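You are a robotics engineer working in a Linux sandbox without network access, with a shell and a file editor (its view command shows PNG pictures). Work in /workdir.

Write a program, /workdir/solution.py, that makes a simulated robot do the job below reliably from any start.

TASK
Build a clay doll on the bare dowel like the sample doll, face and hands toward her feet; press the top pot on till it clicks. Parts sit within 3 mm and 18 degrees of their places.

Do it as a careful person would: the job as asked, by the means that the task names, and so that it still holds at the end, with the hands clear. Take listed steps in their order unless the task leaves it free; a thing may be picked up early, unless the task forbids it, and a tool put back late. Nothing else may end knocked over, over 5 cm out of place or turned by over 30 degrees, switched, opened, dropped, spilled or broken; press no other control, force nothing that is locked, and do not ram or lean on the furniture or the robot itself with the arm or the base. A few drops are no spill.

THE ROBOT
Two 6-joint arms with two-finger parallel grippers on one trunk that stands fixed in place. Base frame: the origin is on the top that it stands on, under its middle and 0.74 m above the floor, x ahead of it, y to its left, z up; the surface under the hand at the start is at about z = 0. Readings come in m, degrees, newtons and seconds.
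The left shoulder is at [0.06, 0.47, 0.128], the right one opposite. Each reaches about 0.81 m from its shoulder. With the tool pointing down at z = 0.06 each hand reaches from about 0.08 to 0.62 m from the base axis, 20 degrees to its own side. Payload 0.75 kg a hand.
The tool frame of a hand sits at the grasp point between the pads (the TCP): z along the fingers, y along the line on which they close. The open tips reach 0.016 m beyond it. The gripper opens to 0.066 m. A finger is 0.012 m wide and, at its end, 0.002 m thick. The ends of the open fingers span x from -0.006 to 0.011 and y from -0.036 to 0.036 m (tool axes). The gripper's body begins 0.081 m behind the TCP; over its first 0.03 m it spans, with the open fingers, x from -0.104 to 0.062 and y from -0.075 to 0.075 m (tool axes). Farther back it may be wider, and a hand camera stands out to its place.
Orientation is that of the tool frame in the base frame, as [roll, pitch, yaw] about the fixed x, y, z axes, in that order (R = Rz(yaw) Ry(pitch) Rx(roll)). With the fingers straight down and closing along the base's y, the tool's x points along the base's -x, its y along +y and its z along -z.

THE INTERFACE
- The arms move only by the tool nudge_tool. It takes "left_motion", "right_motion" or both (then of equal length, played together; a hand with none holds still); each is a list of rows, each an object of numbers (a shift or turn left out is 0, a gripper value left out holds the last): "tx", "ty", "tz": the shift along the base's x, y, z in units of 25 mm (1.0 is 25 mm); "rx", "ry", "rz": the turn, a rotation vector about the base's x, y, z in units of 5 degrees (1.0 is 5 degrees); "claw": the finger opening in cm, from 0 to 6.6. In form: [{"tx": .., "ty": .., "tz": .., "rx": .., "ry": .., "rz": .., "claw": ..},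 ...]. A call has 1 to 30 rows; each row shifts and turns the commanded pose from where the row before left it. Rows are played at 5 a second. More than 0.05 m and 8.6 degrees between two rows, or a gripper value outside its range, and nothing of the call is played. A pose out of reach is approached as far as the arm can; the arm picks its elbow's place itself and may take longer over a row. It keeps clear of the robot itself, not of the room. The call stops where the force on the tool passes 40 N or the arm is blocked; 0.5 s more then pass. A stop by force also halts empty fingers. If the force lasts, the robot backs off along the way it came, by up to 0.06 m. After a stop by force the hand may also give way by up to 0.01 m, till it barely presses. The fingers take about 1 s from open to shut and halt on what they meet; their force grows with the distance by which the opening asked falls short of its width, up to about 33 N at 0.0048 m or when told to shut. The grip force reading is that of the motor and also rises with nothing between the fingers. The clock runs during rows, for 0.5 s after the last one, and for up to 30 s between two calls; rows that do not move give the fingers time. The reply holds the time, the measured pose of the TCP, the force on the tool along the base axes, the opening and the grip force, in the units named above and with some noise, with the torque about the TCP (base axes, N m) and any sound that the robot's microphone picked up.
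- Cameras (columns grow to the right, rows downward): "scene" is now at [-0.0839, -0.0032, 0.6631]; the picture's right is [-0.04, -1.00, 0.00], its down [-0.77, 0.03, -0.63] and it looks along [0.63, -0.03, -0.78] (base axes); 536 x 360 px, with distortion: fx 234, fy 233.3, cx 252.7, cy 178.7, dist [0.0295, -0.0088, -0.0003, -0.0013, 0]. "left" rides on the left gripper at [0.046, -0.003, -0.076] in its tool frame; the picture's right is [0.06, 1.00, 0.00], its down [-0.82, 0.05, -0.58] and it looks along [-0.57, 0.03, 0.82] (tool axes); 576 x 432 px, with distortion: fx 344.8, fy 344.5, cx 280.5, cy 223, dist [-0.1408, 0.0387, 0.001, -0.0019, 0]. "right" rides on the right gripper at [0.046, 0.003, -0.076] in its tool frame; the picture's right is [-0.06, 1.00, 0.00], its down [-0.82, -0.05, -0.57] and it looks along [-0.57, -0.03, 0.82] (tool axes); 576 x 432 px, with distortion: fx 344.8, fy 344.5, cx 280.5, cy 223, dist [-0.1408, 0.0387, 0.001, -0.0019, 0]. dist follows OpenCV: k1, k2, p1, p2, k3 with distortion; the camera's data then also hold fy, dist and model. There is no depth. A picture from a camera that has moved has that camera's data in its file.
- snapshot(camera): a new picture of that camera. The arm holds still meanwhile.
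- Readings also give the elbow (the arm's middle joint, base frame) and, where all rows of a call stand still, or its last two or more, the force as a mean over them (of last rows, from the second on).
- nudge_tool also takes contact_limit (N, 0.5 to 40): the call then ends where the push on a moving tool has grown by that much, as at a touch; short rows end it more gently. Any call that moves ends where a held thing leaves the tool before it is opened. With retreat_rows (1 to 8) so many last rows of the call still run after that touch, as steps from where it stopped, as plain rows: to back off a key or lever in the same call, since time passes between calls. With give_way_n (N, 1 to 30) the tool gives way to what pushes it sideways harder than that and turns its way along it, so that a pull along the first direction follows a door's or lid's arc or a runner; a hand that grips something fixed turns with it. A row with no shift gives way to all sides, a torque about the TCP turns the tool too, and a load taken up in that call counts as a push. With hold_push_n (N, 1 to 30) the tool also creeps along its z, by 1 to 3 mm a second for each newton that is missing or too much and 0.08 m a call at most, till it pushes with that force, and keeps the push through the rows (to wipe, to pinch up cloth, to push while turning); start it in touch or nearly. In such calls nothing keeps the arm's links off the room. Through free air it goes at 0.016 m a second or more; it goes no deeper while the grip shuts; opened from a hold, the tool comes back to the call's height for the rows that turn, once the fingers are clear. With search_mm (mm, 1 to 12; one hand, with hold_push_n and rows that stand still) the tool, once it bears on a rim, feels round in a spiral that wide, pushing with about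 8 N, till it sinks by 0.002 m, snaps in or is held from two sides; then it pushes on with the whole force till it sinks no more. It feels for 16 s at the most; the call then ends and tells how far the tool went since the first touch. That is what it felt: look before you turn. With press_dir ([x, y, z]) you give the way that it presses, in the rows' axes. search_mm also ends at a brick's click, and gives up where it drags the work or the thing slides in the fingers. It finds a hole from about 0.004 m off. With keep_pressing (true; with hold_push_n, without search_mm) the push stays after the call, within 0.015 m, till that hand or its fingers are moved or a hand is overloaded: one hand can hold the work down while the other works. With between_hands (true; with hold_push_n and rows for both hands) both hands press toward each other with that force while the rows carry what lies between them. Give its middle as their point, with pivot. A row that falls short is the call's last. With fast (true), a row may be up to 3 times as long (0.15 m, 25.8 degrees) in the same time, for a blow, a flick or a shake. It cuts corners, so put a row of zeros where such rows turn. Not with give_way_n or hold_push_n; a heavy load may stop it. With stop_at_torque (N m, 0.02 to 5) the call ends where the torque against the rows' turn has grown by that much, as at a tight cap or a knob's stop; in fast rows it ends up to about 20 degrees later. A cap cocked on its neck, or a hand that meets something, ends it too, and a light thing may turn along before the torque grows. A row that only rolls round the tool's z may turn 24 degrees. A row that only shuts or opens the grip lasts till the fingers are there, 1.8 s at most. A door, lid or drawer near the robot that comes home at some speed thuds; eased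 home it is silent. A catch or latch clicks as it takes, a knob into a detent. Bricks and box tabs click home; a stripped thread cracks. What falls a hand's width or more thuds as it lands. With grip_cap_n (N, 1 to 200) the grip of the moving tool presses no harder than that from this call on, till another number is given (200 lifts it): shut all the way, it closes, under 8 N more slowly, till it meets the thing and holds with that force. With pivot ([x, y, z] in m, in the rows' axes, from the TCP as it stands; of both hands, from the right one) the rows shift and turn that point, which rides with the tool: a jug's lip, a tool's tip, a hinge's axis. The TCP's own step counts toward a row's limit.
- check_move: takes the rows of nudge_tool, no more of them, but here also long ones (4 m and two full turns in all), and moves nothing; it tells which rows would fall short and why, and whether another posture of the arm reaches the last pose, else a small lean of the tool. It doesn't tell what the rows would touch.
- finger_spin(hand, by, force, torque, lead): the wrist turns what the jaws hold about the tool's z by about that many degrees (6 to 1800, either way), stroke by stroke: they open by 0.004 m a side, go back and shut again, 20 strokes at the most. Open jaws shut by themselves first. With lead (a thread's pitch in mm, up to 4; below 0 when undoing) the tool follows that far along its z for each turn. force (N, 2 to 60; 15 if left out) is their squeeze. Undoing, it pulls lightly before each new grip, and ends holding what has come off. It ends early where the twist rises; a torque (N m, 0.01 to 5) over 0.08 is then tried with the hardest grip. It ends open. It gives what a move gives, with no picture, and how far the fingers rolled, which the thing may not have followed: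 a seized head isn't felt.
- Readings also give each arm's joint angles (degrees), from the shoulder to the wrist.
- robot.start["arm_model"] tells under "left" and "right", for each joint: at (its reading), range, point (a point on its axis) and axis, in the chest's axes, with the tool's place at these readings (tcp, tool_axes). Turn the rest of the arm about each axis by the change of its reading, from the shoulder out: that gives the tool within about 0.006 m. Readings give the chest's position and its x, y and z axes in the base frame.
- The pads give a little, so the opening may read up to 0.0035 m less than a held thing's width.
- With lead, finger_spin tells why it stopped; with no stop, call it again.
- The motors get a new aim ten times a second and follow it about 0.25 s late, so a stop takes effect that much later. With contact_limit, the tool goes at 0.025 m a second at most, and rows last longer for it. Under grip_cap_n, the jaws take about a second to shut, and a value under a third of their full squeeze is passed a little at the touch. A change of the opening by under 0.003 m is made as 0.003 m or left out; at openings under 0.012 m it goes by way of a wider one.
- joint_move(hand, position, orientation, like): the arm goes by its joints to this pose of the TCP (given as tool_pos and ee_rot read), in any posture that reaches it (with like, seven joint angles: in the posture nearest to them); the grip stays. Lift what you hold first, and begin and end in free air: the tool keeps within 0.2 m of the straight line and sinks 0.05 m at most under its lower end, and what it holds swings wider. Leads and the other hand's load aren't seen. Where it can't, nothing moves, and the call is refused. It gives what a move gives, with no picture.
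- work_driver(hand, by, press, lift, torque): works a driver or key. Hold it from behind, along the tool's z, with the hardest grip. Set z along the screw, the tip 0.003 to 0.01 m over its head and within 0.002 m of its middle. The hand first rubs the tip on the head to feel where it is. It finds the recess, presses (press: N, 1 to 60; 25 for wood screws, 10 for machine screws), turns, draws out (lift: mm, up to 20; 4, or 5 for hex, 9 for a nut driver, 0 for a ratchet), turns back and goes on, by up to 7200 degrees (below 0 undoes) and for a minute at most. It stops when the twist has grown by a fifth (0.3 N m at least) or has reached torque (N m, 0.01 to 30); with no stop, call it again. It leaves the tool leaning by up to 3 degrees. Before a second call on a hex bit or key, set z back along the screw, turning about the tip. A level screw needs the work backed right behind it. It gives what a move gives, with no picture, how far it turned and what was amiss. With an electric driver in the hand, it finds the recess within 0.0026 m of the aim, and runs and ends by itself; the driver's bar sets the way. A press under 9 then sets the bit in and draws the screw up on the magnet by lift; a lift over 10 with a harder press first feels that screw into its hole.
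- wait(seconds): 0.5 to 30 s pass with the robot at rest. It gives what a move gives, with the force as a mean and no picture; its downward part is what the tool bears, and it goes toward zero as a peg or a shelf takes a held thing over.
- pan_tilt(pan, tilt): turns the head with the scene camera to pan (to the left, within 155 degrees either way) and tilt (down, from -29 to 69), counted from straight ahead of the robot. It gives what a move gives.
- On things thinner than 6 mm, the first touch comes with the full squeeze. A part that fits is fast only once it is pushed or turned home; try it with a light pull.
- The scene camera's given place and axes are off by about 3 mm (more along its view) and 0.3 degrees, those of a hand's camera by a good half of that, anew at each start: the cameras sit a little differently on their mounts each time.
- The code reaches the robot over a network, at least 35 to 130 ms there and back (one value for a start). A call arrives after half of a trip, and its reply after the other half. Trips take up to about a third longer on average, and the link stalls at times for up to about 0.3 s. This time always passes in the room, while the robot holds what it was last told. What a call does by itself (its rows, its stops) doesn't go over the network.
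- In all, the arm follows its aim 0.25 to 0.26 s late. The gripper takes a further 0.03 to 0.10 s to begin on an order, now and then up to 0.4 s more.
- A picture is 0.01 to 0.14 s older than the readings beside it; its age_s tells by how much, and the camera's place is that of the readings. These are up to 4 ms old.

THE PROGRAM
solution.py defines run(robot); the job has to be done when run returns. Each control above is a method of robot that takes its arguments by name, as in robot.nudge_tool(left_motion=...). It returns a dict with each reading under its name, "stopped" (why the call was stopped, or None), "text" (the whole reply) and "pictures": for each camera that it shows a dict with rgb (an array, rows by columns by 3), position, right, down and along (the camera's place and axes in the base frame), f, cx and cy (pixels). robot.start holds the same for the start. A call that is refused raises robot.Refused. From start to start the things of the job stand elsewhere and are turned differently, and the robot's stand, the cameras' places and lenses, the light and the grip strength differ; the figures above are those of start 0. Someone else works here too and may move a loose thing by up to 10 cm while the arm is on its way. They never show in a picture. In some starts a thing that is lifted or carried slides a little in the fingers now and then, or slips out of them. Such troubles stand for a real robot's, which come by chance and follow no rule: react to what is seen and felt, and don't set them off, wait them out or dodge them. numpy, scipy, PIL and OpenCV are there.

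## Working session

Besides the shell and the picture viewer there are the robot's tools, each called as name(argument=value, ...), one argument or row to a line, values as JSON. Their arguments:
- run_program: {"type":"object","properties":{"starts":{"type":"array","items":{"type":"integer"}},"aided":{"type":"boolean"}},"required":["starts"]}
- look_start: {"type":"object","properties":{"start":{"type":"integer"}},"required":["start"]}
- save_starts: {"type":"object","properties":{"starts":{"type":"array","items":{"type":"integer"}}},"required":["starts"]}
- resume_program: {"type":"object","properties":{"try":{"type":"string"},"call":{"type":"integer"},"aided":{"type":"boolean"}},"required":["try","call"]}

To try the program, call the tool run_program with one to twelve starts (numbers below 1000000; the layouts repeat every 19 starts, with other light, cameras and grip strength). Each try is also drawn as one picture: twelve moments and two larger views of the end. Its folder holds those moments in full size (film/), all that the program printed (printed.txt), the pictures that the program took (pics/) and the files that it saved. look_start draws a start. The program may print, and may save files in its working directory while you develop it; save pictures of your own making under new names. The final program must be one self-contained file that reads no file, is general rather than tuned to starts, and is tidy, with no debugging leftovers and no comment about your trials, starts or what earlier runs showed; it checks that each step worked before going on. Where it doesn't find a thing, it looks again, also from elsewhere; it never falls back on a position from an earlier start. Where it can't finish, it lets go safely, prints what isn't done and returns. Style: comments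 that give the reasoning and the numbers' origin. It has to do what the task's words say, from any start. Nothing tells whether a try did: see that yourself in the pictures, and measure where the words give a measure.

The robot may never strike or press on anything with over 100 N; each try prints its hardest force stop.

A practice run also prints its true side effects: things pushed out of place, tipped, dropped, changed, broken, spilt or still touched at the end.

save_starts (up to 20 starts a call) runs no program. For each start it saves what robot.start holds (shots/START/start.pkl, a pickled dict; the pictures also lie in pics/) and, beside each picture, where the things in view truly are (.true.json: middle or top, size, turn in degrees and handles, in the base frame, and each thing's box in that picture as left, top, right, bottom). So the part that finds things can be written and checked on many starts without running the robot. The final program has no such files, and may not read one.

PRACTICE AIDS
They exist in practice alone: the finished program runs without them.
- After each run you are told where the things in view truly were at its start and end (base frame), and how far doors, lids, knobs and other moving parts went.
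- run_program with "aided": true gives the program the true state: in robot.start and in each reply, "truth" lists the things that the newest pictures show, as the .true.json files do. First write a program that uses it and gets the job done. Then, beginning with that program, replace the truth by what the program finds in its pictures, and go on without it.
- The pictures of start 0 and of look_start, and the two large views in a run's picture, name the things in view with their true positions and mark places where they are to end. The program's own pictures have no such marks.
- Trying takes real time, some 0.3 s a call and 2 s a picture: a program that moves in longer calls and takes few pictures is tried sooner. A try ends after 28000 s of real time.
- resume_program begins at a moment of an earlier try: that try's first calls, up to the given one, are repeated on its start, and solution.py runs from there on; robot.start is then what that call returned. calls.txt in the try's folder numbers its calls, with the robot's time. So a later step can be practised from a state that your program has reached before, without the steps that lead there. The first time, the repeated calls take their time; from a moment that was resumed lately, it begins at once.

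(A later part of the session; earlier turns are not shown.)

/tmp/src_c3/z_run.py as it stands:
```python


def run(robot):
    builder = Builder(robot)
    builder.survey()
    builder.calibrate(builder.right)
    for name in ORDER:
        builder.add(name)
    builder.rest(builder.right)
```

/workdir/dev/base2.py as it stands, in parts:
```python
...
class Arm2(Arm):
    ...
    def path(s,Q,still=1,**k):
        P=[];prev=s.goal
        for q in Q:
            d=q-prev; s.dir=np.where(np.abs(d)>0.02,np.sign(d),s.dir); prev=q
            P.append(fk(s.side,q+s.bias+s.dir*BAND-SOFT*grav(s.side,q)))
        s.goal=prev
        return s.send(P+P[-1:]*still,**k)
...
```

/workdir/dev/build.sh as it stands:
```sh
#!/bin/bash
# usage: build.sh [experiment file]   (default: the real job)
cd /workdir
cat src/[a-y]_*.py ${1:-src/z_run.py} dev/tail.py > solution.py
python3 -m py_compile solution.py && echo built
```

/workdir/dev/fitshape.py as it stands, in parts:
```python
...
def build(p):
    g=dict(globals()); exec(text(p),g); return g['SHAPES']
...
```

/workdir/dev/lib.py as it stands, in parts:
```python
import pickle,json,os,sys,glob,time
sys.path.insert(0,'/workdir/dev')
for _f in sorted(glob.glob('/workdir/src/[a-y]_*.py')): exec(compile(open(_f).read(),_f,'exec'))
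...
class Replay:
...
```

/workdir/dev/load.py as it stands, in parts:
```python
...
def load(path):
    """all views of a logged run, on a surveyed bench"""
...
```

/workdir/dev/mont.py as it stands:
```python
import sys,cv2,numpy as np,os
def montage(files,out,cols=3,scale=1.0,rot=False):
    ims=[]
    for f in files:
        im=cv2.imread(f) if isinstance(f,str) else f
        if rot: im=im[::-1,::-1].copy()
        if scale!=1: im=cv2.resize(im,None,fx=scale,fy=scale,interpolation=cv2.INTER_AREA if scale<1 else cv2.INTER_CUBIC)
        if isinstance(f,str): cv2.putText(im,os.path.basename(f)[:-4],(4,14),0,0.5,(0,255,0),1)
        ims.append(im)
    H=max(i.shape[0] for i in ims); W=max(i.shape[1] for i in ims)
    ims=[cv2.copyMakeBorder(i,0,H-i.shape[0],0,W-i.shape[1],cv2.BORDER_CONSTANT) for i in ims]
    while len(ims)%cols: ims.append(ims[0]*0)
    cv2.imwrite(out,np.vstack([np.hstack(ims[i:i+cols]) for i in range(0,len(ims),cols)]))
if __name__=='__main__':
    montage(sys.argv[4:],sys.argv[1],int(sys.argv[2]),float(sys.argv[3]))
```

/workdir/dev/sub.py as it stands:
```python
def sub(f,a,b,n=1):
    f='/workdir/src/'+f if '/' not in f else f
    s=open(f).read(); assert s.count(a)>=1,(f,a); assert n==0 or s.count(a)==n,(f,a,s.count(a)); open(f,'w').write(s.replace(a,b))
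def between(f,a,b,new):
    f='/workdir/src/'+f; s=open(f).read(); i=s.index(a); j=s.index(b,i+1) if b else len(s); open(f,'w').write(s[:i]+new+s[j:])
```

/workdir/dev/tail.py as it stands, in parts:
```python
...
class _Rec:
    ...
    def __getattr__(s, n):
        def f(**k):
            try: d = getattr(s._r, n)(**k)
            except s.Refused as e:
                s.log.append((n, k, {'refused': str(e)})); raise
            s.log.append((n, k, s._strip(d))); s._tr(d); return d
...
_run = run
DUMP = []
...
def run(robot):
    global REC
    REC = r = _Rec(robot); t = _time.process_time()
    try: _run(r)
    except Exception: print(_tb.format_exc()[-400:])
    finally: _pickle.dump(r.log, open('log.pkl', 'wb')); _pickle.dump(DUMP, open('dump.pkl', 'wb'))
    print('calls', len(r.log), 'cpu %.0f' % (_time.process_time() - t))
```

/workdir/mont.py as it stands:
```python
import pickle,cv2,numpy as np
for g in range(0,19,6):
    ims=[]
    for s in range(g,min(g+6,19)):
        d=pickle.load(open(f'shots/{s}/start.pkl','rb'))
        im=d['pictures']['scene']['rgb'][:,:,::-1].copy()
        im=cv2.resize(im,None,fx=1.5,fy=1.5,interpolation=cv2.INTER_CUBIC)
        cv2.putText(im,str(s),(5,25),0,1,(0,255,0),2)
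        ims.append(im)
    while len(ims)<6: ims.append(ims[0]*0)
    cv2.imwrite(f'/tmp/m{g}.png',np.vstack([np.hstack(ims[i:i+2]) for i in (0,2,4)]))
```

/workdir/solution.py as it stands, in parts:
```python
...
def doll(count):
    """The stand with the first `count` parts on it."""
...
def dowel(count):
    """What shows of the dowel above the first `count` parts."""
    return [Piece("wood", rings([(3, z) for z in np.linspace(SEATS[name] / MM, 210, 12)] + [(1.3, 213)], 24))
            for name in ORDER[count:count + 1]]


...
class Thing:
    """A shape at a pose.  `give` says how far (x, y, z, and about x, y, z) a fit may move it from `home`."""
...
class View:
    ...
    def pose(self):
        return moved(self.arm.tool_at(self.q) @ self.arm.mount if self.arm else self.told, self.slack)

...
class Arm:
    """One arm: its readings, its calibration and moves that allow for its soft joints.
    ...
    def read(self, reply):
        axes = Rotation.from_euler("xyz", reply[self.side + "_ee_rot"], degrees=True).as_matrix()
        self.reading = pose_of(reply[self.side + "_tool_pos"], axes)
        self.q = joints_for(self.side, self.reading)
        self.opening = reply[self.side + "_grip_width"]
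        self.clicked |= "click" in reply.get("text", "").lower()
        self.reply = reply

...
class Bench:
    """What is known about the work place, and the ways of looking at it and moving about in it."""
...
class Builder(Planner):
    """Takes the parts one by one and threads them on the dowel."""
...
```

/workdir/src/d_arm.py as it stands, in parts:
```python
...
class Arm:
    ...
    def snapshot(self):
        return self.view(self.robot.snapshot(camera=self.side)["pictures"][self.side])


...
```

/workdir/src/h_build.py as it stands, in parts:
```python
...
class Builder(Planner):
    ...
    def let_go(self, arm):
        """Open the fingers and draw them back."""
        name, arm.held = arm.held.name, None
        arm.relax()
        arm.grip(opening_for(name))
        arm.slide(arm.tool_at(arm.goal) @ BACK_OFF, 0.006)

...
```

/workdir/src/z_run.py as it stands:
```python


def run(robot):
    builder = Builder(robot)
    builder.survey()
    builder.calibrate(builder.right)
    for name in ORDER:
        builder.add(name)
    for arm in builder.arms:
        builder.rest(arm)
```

```bash
cd /workdir && for s in 15 9; do echo == $s; grep -A75 "chose large" runs/021_start$s/notes.txt | grep -v -E "fits|stock|dowel stand" | awk '/centred/{f=1} f' | grep "large" | cut -c1-170; done; python3 - <<'E'
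import pickle
for s in (15,9):
    L=pickle.load(open(f'runs/021_start{s}/log.pkl','rb'))
    ks=[int(l.split()[0]) for l in open(f'runs/021_start{s}/notes.txt') if l.split()[1] in('entered','down') and 'large' in l]
    for k in range(ks[0]-3,ks[-1]+3):
        n,a,d=L[k]
        if n=='nudge_tool': print(k,d['right_tool_pos'],d['right_contact_force'],d['right_gripper_force'],d['right_grip_width'])
E
```

```text
== 15
376 centred large pot 0.50 10.04 0.12
379 centred large pot 0.70 6.41 0.65
382 held large pot 0.87 [283.9 30.7 221.9] tilt 0.3 yaw -120 moved [-0.5 0.0 -0.6 -0.1 0.0 -0.0] TRUE [288.0 30.0 237.0] tilt 0 yaw -98
382 entered large pot [0.4 -1.6 -0.8] 3.00 0.35
386 held large pot 0.93 [283.7 30.3 235.4] tilt 0.3 yaw -120 moved [-0.5 0.0 -0.7 0.2 0.0 0.2] TRUE [288.0 30.0 250.0] tilt 0 yaw -98
387 centred large pot 0.09 5.53 0.75
391 centred large pot 0.72 0.44 0.73
394 held large pot 0.87 [284.9 35.6 222.9] tilt 0.4 yaw -120 moved [0.0 0.0 0.0 0.0 0.0 0.0] TRUE [289.0 35.0 238.0] tilt 0 yaw -97
394 entered large pot [1.5 3.3 0.2] 2.54 0.42
396 held large pot 0.91 [284.7 34.4 223.1] tilt 0.5 yaw -120 moved [0.0 0.0 -0.0 -0.1 0.0 -0.1] TRUE [289.0 34.0 238.0] tilt 0 yaw -97
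396 entered large pot [1.3 2.1 0.4] 3.00 0.53
400 held large pot 0.92 [282.0 33.2 234.1] tilt 0.6 yaw -120 moved [0.1 -0.0 -0.1 0.2 0.0 0.3] TRUE [286.0 33.0 249.0] tilt 0 yaw -97
403 centred large pot 0.34 8.90 0.37
404 centred large pot 0.41 2.72 0.32
407 held large pot 0.88 [283.6 31.3 220.3] tilt 0.7 yaw -119 moved [0.0 -0.0 -0.1 0.0 0.0 0.0] TRUE [287.0 31.0 235.0] tilt 1 yaw -96
407 entered large pot [0.3 -0.8 -2.6] 0.73 0.68
409 held large pot 0.88 [282.7 29.7 220.1] tilt 0.0 yaw -119 moved [-0.0 -0.0 -0.0 -0.1 0.0 -0.1] TRUE [287.0 29.0 235.0] tilt 0 yaw -96
409 entered large pot [-0.7 -2.5 -2.7] 3.25 0.05
411 held large pot 0.90 [282.7 29.6 220.1] tilt 0.3 yaw -120 moved [0.0 -0.0 -0.0 0.3 0.0 0.3] TRUE [287.0 29.0 235.0] tilt 0 yaw -97
411 entered large pot [-0.6 -2.6 -2.8] 5.61 0.27
413 held large pot 0.90 [282.7 30.1 220.0] tilt 0.2 yaw -120 moved [-0.0 0.0 0.0 -0.1 0.0 0.1] TRUE [287.0 30.0 235.0] tilt 0 yaw -97
413 entered large pot [-0.6 -2.0 -2.9] 7.98 0.16
415 held large pot 0.86 [283.0 30.8 219.4] tilt 0.2 yaw -120 moved [0.1 0.0 -0.1 0.3 0.0 0.4] TRUE [287.0 30.0 234.0] tilt 0 yaw -96
415 entered large pot [-0.3 -1.3 -3.5] 10.36 0.20
417 held large pot 0.91 [282.3 30.2 217.4] tilt 0.1 yaw -120 moved [-0.0 0.0 -0.0 0.6 0.0 0.7] TRUE [286.0 30.0 232.0] tilt 0 yaw -96
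417 entered large pot [-1.1 -2.0 -5.4] 12.39 0.12
419 held large pot 0.88 [282.1 30.1 216.9] tilt 0.4 yaw -119 moved [0.0 0.0 -0.0 0.0 -0.0 0.2] TRUE [286.0 30.0 232.0] tilt 1 yaw -96
419 entered large pot [-1.2 -2.0 -5.9] 13.64 0.43
421 held large pot 0.85 [281.9 30.3 216.7] tilt 0.5 yaw -119 moved [-0.0 0.0 0.0 -0.1 -0.0 -0.0] TRUE [286.0 29.0 232.0] tilt 1 yaw -96
421 entered large pot [-1.4 -1.8 -6.1] 15.74 0.48
423 held large pot 0.75 [282.3 29.8 215.6] tilt 3.1 yaw -120 moved [0.0 0.0 0.0 0.0 0.0 0.0] TRUE [286.0 28.0 231.0] tilt 4 yaw -96
423 entered large pot [-1.0 -2.4 -7.3] 18.04 3.11
425 held large pot 0.78 [282.4 30.5 215.5] tilt 0.3 yaw -119 moved [-0.1 -0.1 0.1 -0.3 -0.0 -0.6] TRUE [286.0 29.0 231.0] tilt 1 yaw -96
425 down large pot 200.75 [0.2 0.5 4.9] 19.81
427 held large pot 0.84 [282.2 30.4 215.4] tilt 0.5 yaw -119 moved [0.0 0.0 0.0 0.0 0.0 0.0] TRUE [286.0 29.0 231.0] tilt 1 yaw -96
427 down large pot 200.63 [0.1 0.5 5.0] 22.83
== 9
331 centred large pot 0.73 9.80 0.89
335 centred large pot 1.75 6.13 1.07
338 held large pot 0.89 [289.6 30.0 219.9] tilt 0.1 yaw -122 moved [-0.0 -0.0 0.0 0.4 -0.0 0.3] TRUE [290.0 34.0 236.0] tilt 1 yaw -103
338 entered large pot [1.1 -1.5 -2.3] 2.15 0.13
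340 held large pot 0.84 [288.3 30.3 219.5] tilt 0.1 yaw -121 moved [-0.1 -0.0 0.1 -0.5 0.0 -0.7] TRUE [289.0 34.0 235.0] tilt 0 yaw -104
340 entered large pot [-0.1 -1.2 -2.7] 4.33 0.10
342 held large pot 0.88 [288.1 30.4 219.3] tilt 0.2 yaw -123 moved [0.0 0.0 -0.0 0.8 -0.0 1.0] TRUE [289.0 34.0 235.0] tilt 0 yaw -103
342 entered large pot [-0.3 -1.1 -2.9] 6.49 0.25
344 held large pot 0.89 [288.0 30.7 218.1] tilt 0.3 yaw -120 moved [-0.1 0.0 0.0 -0.7 0.0 -0.9] TRUE [289.0 34.0 234.0] tilt 0 yaw -103
344 entered large pot [-0.5 -0.8 -4.1] 8.77 0.31
346 held large pot 0.89 [288.3 31.6 218.1] tilt 0.2 yaw -122 moved [-0.1 -0.0 0.0 0.3 0.0 0.2] TRUE [289.0 35.0 234.0] tilt 0 yaw -103
346 entered large pot [-0.1 0.1 -4.1] 10.44 0.22
348 held large pot 0.90 [288.1 32.0 217.0] tilt 0.1 yaw -120 moved [-0.1 0.0 -0.0 -0.7 0.0 -1.0] TRUE [289.0 36.0 233.0] tilt 0 yaw -103
348 entered large pot [-0.4 0.5 -5.2] 12.80 0.11
350 held large pot 0.85 [288.3 33.1 217.2] tilt 0.1 yaw -121 moved [-0.1 -0.0 -0.0 -0.3 0.0 -0.5] TRUE [289.0 37.0 233.0] tilt 0 yaw -103
350 entered large pot [-0.1 1.6 -5.0] 14.52 0.07
352 held large pot 0.85 [288.0 31.8 216.2] tilt 0.4 yaw -121 moved [-0.0 0.0 -0.0 -0.2 0.0 -0.3] TRUE [289.0 36.0 232.0] tilt 0 yaw -103
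352 entered large pot [-0.4 0.3 -6.0] 16.95 0.37
354 held large pot 0.85 [288.2 30.5 214.4] tilt 6.7 yaw -121 moved [0.0 0.0 0.0 0.0 0.0 0.0] TRUE [290.0 36.0 230.0] tilt 7 yaw -103
354 entered large pot [-0.3 -1.0 -7.8] 18.70 6.72
356 held large pot 0.87 [288.3 29.6 212.8] tilt 11.9 yaw -118 moved [0.0 0.0 0.0 0.0 0.0 0.0] TRUE [290.0 37.0 229.0] tilt 10 yaw -102
360 placed large pot 0.10 [287.7 33.6 180.3] tilt 0.1 yaw -4 moved [-0.7 2.1 3.1 -0.0 0.0 -5.2] TRUE [290.0 36.0 229.0] tilt 11 yaw -102
360 rel large pot [-1.8 1.0 2.6 -0.1 0.0 -5.2] 0.28
379 [0.2859, 0.0289, 0.2499] [2.6, 8.1, 2.5] 28.8 0.0411
380 [0.2872, 0.028, 0.2445] [3.9, 5.9, 2.8] 28.8 0.0411
381 [0.2858, 0.027, 0.2427] [0.6, 3.3, 1.8] 28.8 0.0411
383 [0.2851, 0.0286, 0.2636] [-2.0, -3.4, -3.6] 28.4 0.0411
384 [0.2851, 0.0288, 0.2641] [-2.1, -3.5, -3.3] 28.7 0.0411
385 [0.2854, 0.0269, 0.2562] [1.9, 3.1, 3.1] 28.9 0.0411
387 [0.2864, 0.0312, 0.2491] [-4.2, -7.9, -3.2] 28.9 0.0411
388 [0.2866, 0.0322, 0.2438] [0.8, 1.6, 4.5] 28.7 0.0411
389 [0.2869, 0.0326, 0.2438] [0.6, 3.5, 4.8] 29.0 0.0411
390 [0.2868, 0.0325, 0.2437] [-0.1, 3.6, 4.7] 29.3 0.0411
391 [0.2869, 0.0318, 0.244] [-0.1, 1.6, 5.1] 29.1 0.0411
392 [0.2868, 0.0323, 0.2438] [2.8, 6.0, 10.2] 29.0 0.0411
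393 [0.2869, 0.032, 0.2438] [1.0, 6.5, 12.5] 29.1 0.0411
395 [0.2867, 0.0309, 0.244] [1.0, 2.3, 10.2] 28.5 0.0411
397 [0.2851, 0.0262, 0.2535] [-2.0, -3.6, -3.0] 28.7 0.0411
398 [0.2848, 0.0285, 0.2523] [1.5, 6.5, 0.5] 28.6 0.0411
399 [0.284, 0.0297, 0.2551] [2.7, 9.5, 2.5] 28.7 0.0411
401 [0.2833, 0.027, 0.2525] [3.5, 9.6, 1.0] 28.6 0.0411
402 [0.2831, 0.027, 0.2526] [2.4, 8.4, 2.3] 29.2 0.0411
403 [0.2838, 0.0263, 0.2527] [3.4, 10.1, 1.9] 29.0 0.0411
404 [0.2843, 0.026, 0.2465] [0.9, 1.8, 2.7] 28.9 0.0411
405 [0.2846, 0.0264, 0.241] [1.2, 2.6, 4.4] 28.4 0.0411
406 [0.2856, 0.0274, 0.2412] [-0.6, 0.7, 5.4] 29.3 0.0411
408 [0.2847, 0.0259, 0.2411] [-2.7, -5.1, 0.0] 29.4 0.0411
410 [0.2848, 0.0259, 0.241] [-2.5, -5.1, -0.2] 29.1 0.0411
412 [0.2847, 0.0264, 0.2409] [0.2, -0.4, 5.5] 28.9 0.0411
414 [0.2851, 0.0272, 0.2403] [0.4, 3.1, 7.9] 29.0 0.0411
416 [0.2844, 0.0264, 0.2384] [3.6, 7.3, 12.9] 28.2 0.0411
418 [0.2843, 0.0262, 0.2379] [3.8, 7.6, 13.3] 28.6 0.0411
420 [0.284, 0.0263, 0.2377] [1.0, 1.3, 12.0] 28.6 0.0411
422 [0.2839, 0.025, 0.2366] [-0.8, -0.8, 10.7] 28.9 0.0411
424 [0.284, 0.0267, 0.2365] [-2.8, -1.9, 11.3] 28.8 0.0411
426 [0.2839, 0.0267, 0.2364] [1.9, 2.1, 15.5] 29.1 0.0411
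428 [0.2839, 0.0266, 0.2361] [-0.8, -3.6, 11.9] 29.1 0.0411
430 [0.2838, 0.0265, 0.2361] [-0.6, -2.5, 12.9] 28.3 0.0411
432 [0.2824, 0.0235, 0.2369] [-1.2, -3.7, -3.6] 28.4 0.0411
433 [0.2827, 0.0236, 0.2372] [-1.1, -3.0, -2.4] 0.1 0.0621
335 [0.2822, 0.0398, 0.2551] [1.7, 6.1, 1.3] 32.2 0.0407
336 [0.2829, 0.0394, 0.2486] [3.8, 6.3, 2.2] 32.0 0.0407
337 [0.2844, 0.0377, 0.2465] [1.4, 1.7, 0.9] 31.9 0.0407
339 [0.2831, 0.038, 0.2461] [0.6, -2.8, 1.4] 31.9 0.0407
341 [0.2829, 0.0382, 0.2459] [0.6, -3.2, 2.6] 32.2 0.0407
343 [0.2828, 0.0385, 0.2447] [-3.3, -7.7, 2.3] 32.3 0.0407
345 [0.2831, 0.0394, 0.2447] [-1.2, -5.4, 4.8] 32.1 0.0407
347 [0.2829, 0.0398, 0.2436] [-0.9, -2.3, 7.3] 31.8 0.0407
349 [0.2832, 0.0408, 0.2438] [-0.2, -1.6, 9.1] 31.7 0.0407
351 [0.2829, 0.0397, 0.2427] [-2.4, -9.4, 4.9] 31.8 0.0407
353 [0.2837, 0.0399, 0.2402] [1.2, 2.6, 12.6] 31.9 0.0407
355 [0.2848, 0.0382, 0.2388] [-0.4, 1.9, 13.5] 31.4 0.0407
```

```bash
cd /workdir && cat >> dev/tail.py <<'E'
STATES = {}; BUILDER = None
_init = Bench.__init__
def _init2(s, robot):
    global BUILDER
    _init(s, robot); BUILDER = s
Bench.__init__ = _init2
def _ft(x):
    if isinstance(x, Thing): return ('T', x.name, x.pose.copy(), x.home.copy(), x.give)
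    if isinstance(x, dict): return {k: _ft(v) for k, v in x.items()}
    return x.copy() if isinstance(x, np.ndarray) else x
def _tt(x):
    if isinstance(x, tuple) and x[:1] == ('T',): t = Thing(x[1], x[2], x[4]); t.home = x[3]; return t
    if isinstance(x, dict): return {k: _tt(v) for k, v in x.items()}
    return x
def freeze(b):
    o = {s: _ft({k: v for k, v in getattr(b, s).__dict__.items() if k not in ('robot', 'reply')}) for s in ('right', 'left')}
    o['b'] = _ft({k: v for k, v in b.__dict__.items() if k not in ('robot', 'right', 'left', 'arms', 'overview', 'random')}); o['slack'] = b.overview and b.overview.slack
    return o
def restore(robot, blob):
    global BUILDER
    import base64, types
    o = _pickle.loads(base64.b64decode(blob)); b = Builder.__new__(Builder); b.__dict__.update(_tt(o['b'])); b.robot = robot; b.random = np.random.default_rng(0)
    b.overview = types.SimpleNamespace(slack=o['slack']); b.arms = []
    for s in ('right', 'left'):
        a = Arm.__new__(Arm); a.__dict__.update(_tt(o[s])); a.robot = robot; a.reply = robot.start; setattr(b, s, a); b.arms.append(a)
    b.stand.pieces = doll(b.stacked) + dowel(b.stacked); BUILDER = b
    return b
E
python3 - <<'E'
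import sys; sys.path.insert(0,'/workdir/dev')
from sub import *
sub('/workdir/dev/tail.py',"        def f(**k):\n","        def f(**k):\n            if n == 'snapshot' and BUILDER: STATES[len(s.log)] = freeze(BUILDER)\n")
sub('/workdir/dev/tail.py',"_pickle.dump(DUMP, open('dump.pkl', 'wb'))","_pickle.dump(DUMP, open('dump.pkl', 'wb')); _pickle.dump(STATES, open('states.pkl', 'wb'))")
E
cat > dev/restate.py <<'E'
# re-run the current code over a logged run to get its states
exec(open('/workdir/dev/lib.py').read())
exec(open('/workdir/src/z_run.py').read()); exec(open('/workdir/dev/tail.py').read())
def note(*a): pass
p='runs/'+sys.argv[1]; r=Replay(p); REC=_Rec(r)
try: _run(REC)
except Done as e: print(e)
pickle.dump(STATES,open(p+'/states.pkl','wb')); print(len(STATES))
E
cat > dev/resume.sh <<'E'
#!/bin/bash
# resume.sh RUN CALL exp.py : builds solution.py with BLOB = the state at that snapshot
cd /workdir
python3 - <<P
import pickle,base64
S=pickle.load(open('runs/$1/states.pkl','rb')); k=$2
assert k in S, [j for j in S if abs(j-k)<12]
open('/tmp/exp.py','w').write('\nBLOB=%r\n'%base64.b64encode(pickle.dumps(S[k]))+open('$3').read())
P
dev/build.sh /tmp/exp.py
E
chmod +x dev/resume.sh; (python3 dev/restate.py 021_start9 & python3 dev/restate.py 021_start15; wait); sed -n '345,352p' runs/021_start9/calls.txt | cut -c1-100
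```

```text
345 502.6 s nudge_tool
346 502.6 s snapshot
347 503.7 s nudge_tool
348 503.8 s snapshot
349 504.8 s nudge_tool
350 504.8 s snapshot
351 505.9 s nudge_tool
352 505.9 s snapshotTraceback (most recent call last):
  File "/workdir/dev/restate.py", line 6, in <module>
    try: _run(REC)
         ~~~~^^^^^
  File "<string>", line 8, in run
  File "/workdir/src/h_build.py", line 162, in add
    self.enter(arm, yaw)
    ~~~~~~~~~~^^^^^^^^^^
  File "/workdir/src/h_build.py", line 85, in enter
    self.sight_dowel(arm, views)
    ~~~~~~~~~~~~~~~~^^^^^^^^^^^^
  File "/workdir/src/h_build.py", line 75, in sight_dowel
    raise Trouble("the dowel is not where it was")
Trouble: the dowel is not where it was
Traceback (most recent call last):
  File "/workdir/dev/restate.py", line 6, in <module>
    try: _run(REC)
         ~~~~^^^^^
  File "<string>", line 8, in run
  File "/workdir/src/h_build.py", line 158, in add
    self.pick(arm, part, grip)
    ~~~~~~~~~^^^^^^^^^^^^^^^^^
  File "/workdir/src/h_build.py", line 30, in pick
    raise Trouble(f"the {name} is no longer where it was")
Trouble: the small pot is no longer where it was
```

```bash
cd /workdir && sed -i 's/except Done as e: print(e)/except (Done, Trouble) as e: print(e)/' dev/restate.py && (python3 dev/restate.py 021_start9 & python3 dev/restate.py 021_start15; wait)
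cat > dev/exp5.py <<'E'

def run(robot):
    b = restore(robot, BLOB); arm = b.right
    def say(x):
        d = robot.snapshot(camera="right"); T = {t["name"]: t for t in d["truth"]}; p = T.get("large water pot", {}); s = T.get("doll stand", {})
        print(x, arm.reply["right_contact_force"], p.get("centre"), p.get("tilt"), s.get("centre"), s.get("tilt"))
    say("held")
    b.let_go(arm); say("released")
    robot.wait(seconds=5); say("later")
E
dev/resume.sh 021_start9 344 dev/exp5.py
```

```text
the dowel is not where it was
111
the small pot is no longer where it was
126
built
```

resume_program(
  try="021_start9",
  call=344,
  aided=true,
)

```text
start 9: the program ran to its end; ended at 512 s after 7 calls; force stops 0; side effects: none; picture: runs/022_start9/film.png
truly, at the start (base frame, m): doll skirt middle [0.117, -0.076, 0.017], turned 73.0 degrees; doll frill middle [0.432, -0.132, 0.02], turned -171.0 degrees; doll bodice middle [0.196, -0.017, 0.018], turned 91.0 degrees; doll necklace middle [0.366, -0.079, 0.014], turned 37.0 degrees; doll head middle [0.463, 0.15, 0.018], turned 43.0 degrees; pot pad middle [0.455, 0.033, 0.005], turned 21.0 degrees; large water pot middle [0.28, -0.07, 0.025], turned 90.0 degrees; small water pot middle [0.414, -0.213, 0.022], turned 92.0 degrees; sample doll middle [0.288, 0.265, 0.122], turned 90.0 degrees; doll stand middle [0.285, 0.03, 0.115], turned 90.0 degrees; narrow project board middle [0.325, 0.03, 0.005], turned 90.0 degrees
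truly, at the end (base frame, m): doll skirt middle [0.29, 0.034, 0.042], turned 60.0 degrees; doll frill middle [0.289, 0.033, 0.073], turned -135.0 degrees; doll bodice middle [0.295, 0.034, 0.105], turned 94.0 degrees; doll necklace middle [0.289, 0.033, 0.127], turned 12.0 degrees; doll head middle [0.283, 0.032, 0.15], turned 97.0 degrees; pot pad middle [0.289, 0.033, 0.172], turned 87.0 degrees; large water pot middle [0.289, 0.034, 0.234], turned -13.0 degrees; small water pot middle [0.414, -0.213, 0.022], turned 92.0 degrees; doll stand middle [0.289, 0.034, 0.115], turned 90.0 degrees; narrow project board middle [0.325, 0.03, 0.005], turned 90.0 degrees; sample doll middle [0.288, 0.265, 0.122], turned 90.0 degrees
held [-2.1, -8.0, 2.8] [0.289, 0.034, 0.234] 0 [0.289, 0.034, 0.115] 0
released [3.6, 8.3, 2.8] [0.289, 0.034, 0.234] 1 [0.289, 0.034, 0.115] 0
later [3.6, 8.3, 2.8] [0.289, 0.034, 0.234] 1 [0.289, 0.034, 0.115] 0
calls 8 cpu 0
```

```bash
cd /workdir && python3 - <<'E'
exec(open('dev/lib.py').read())
r=Replay('021_start3'); ims=[]
for k in (366,369,372,381,404+2,428):
    ks=[j for j,c in r.files if abs(j-k)<=1 and c=='right']
    if ks: ims.append(cv2.imread(r.files[ks[0],'right'])[::-1,::-1].copy())
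cv2.imwrite('/tmp/a.png',np.vstack([np.hstack(ims[:3]),np.hstack(ims[3:6])]) if len(ims)>=6 else np.hstack(ims[:3]))
print(len(ims))
E
```

```text
6
```

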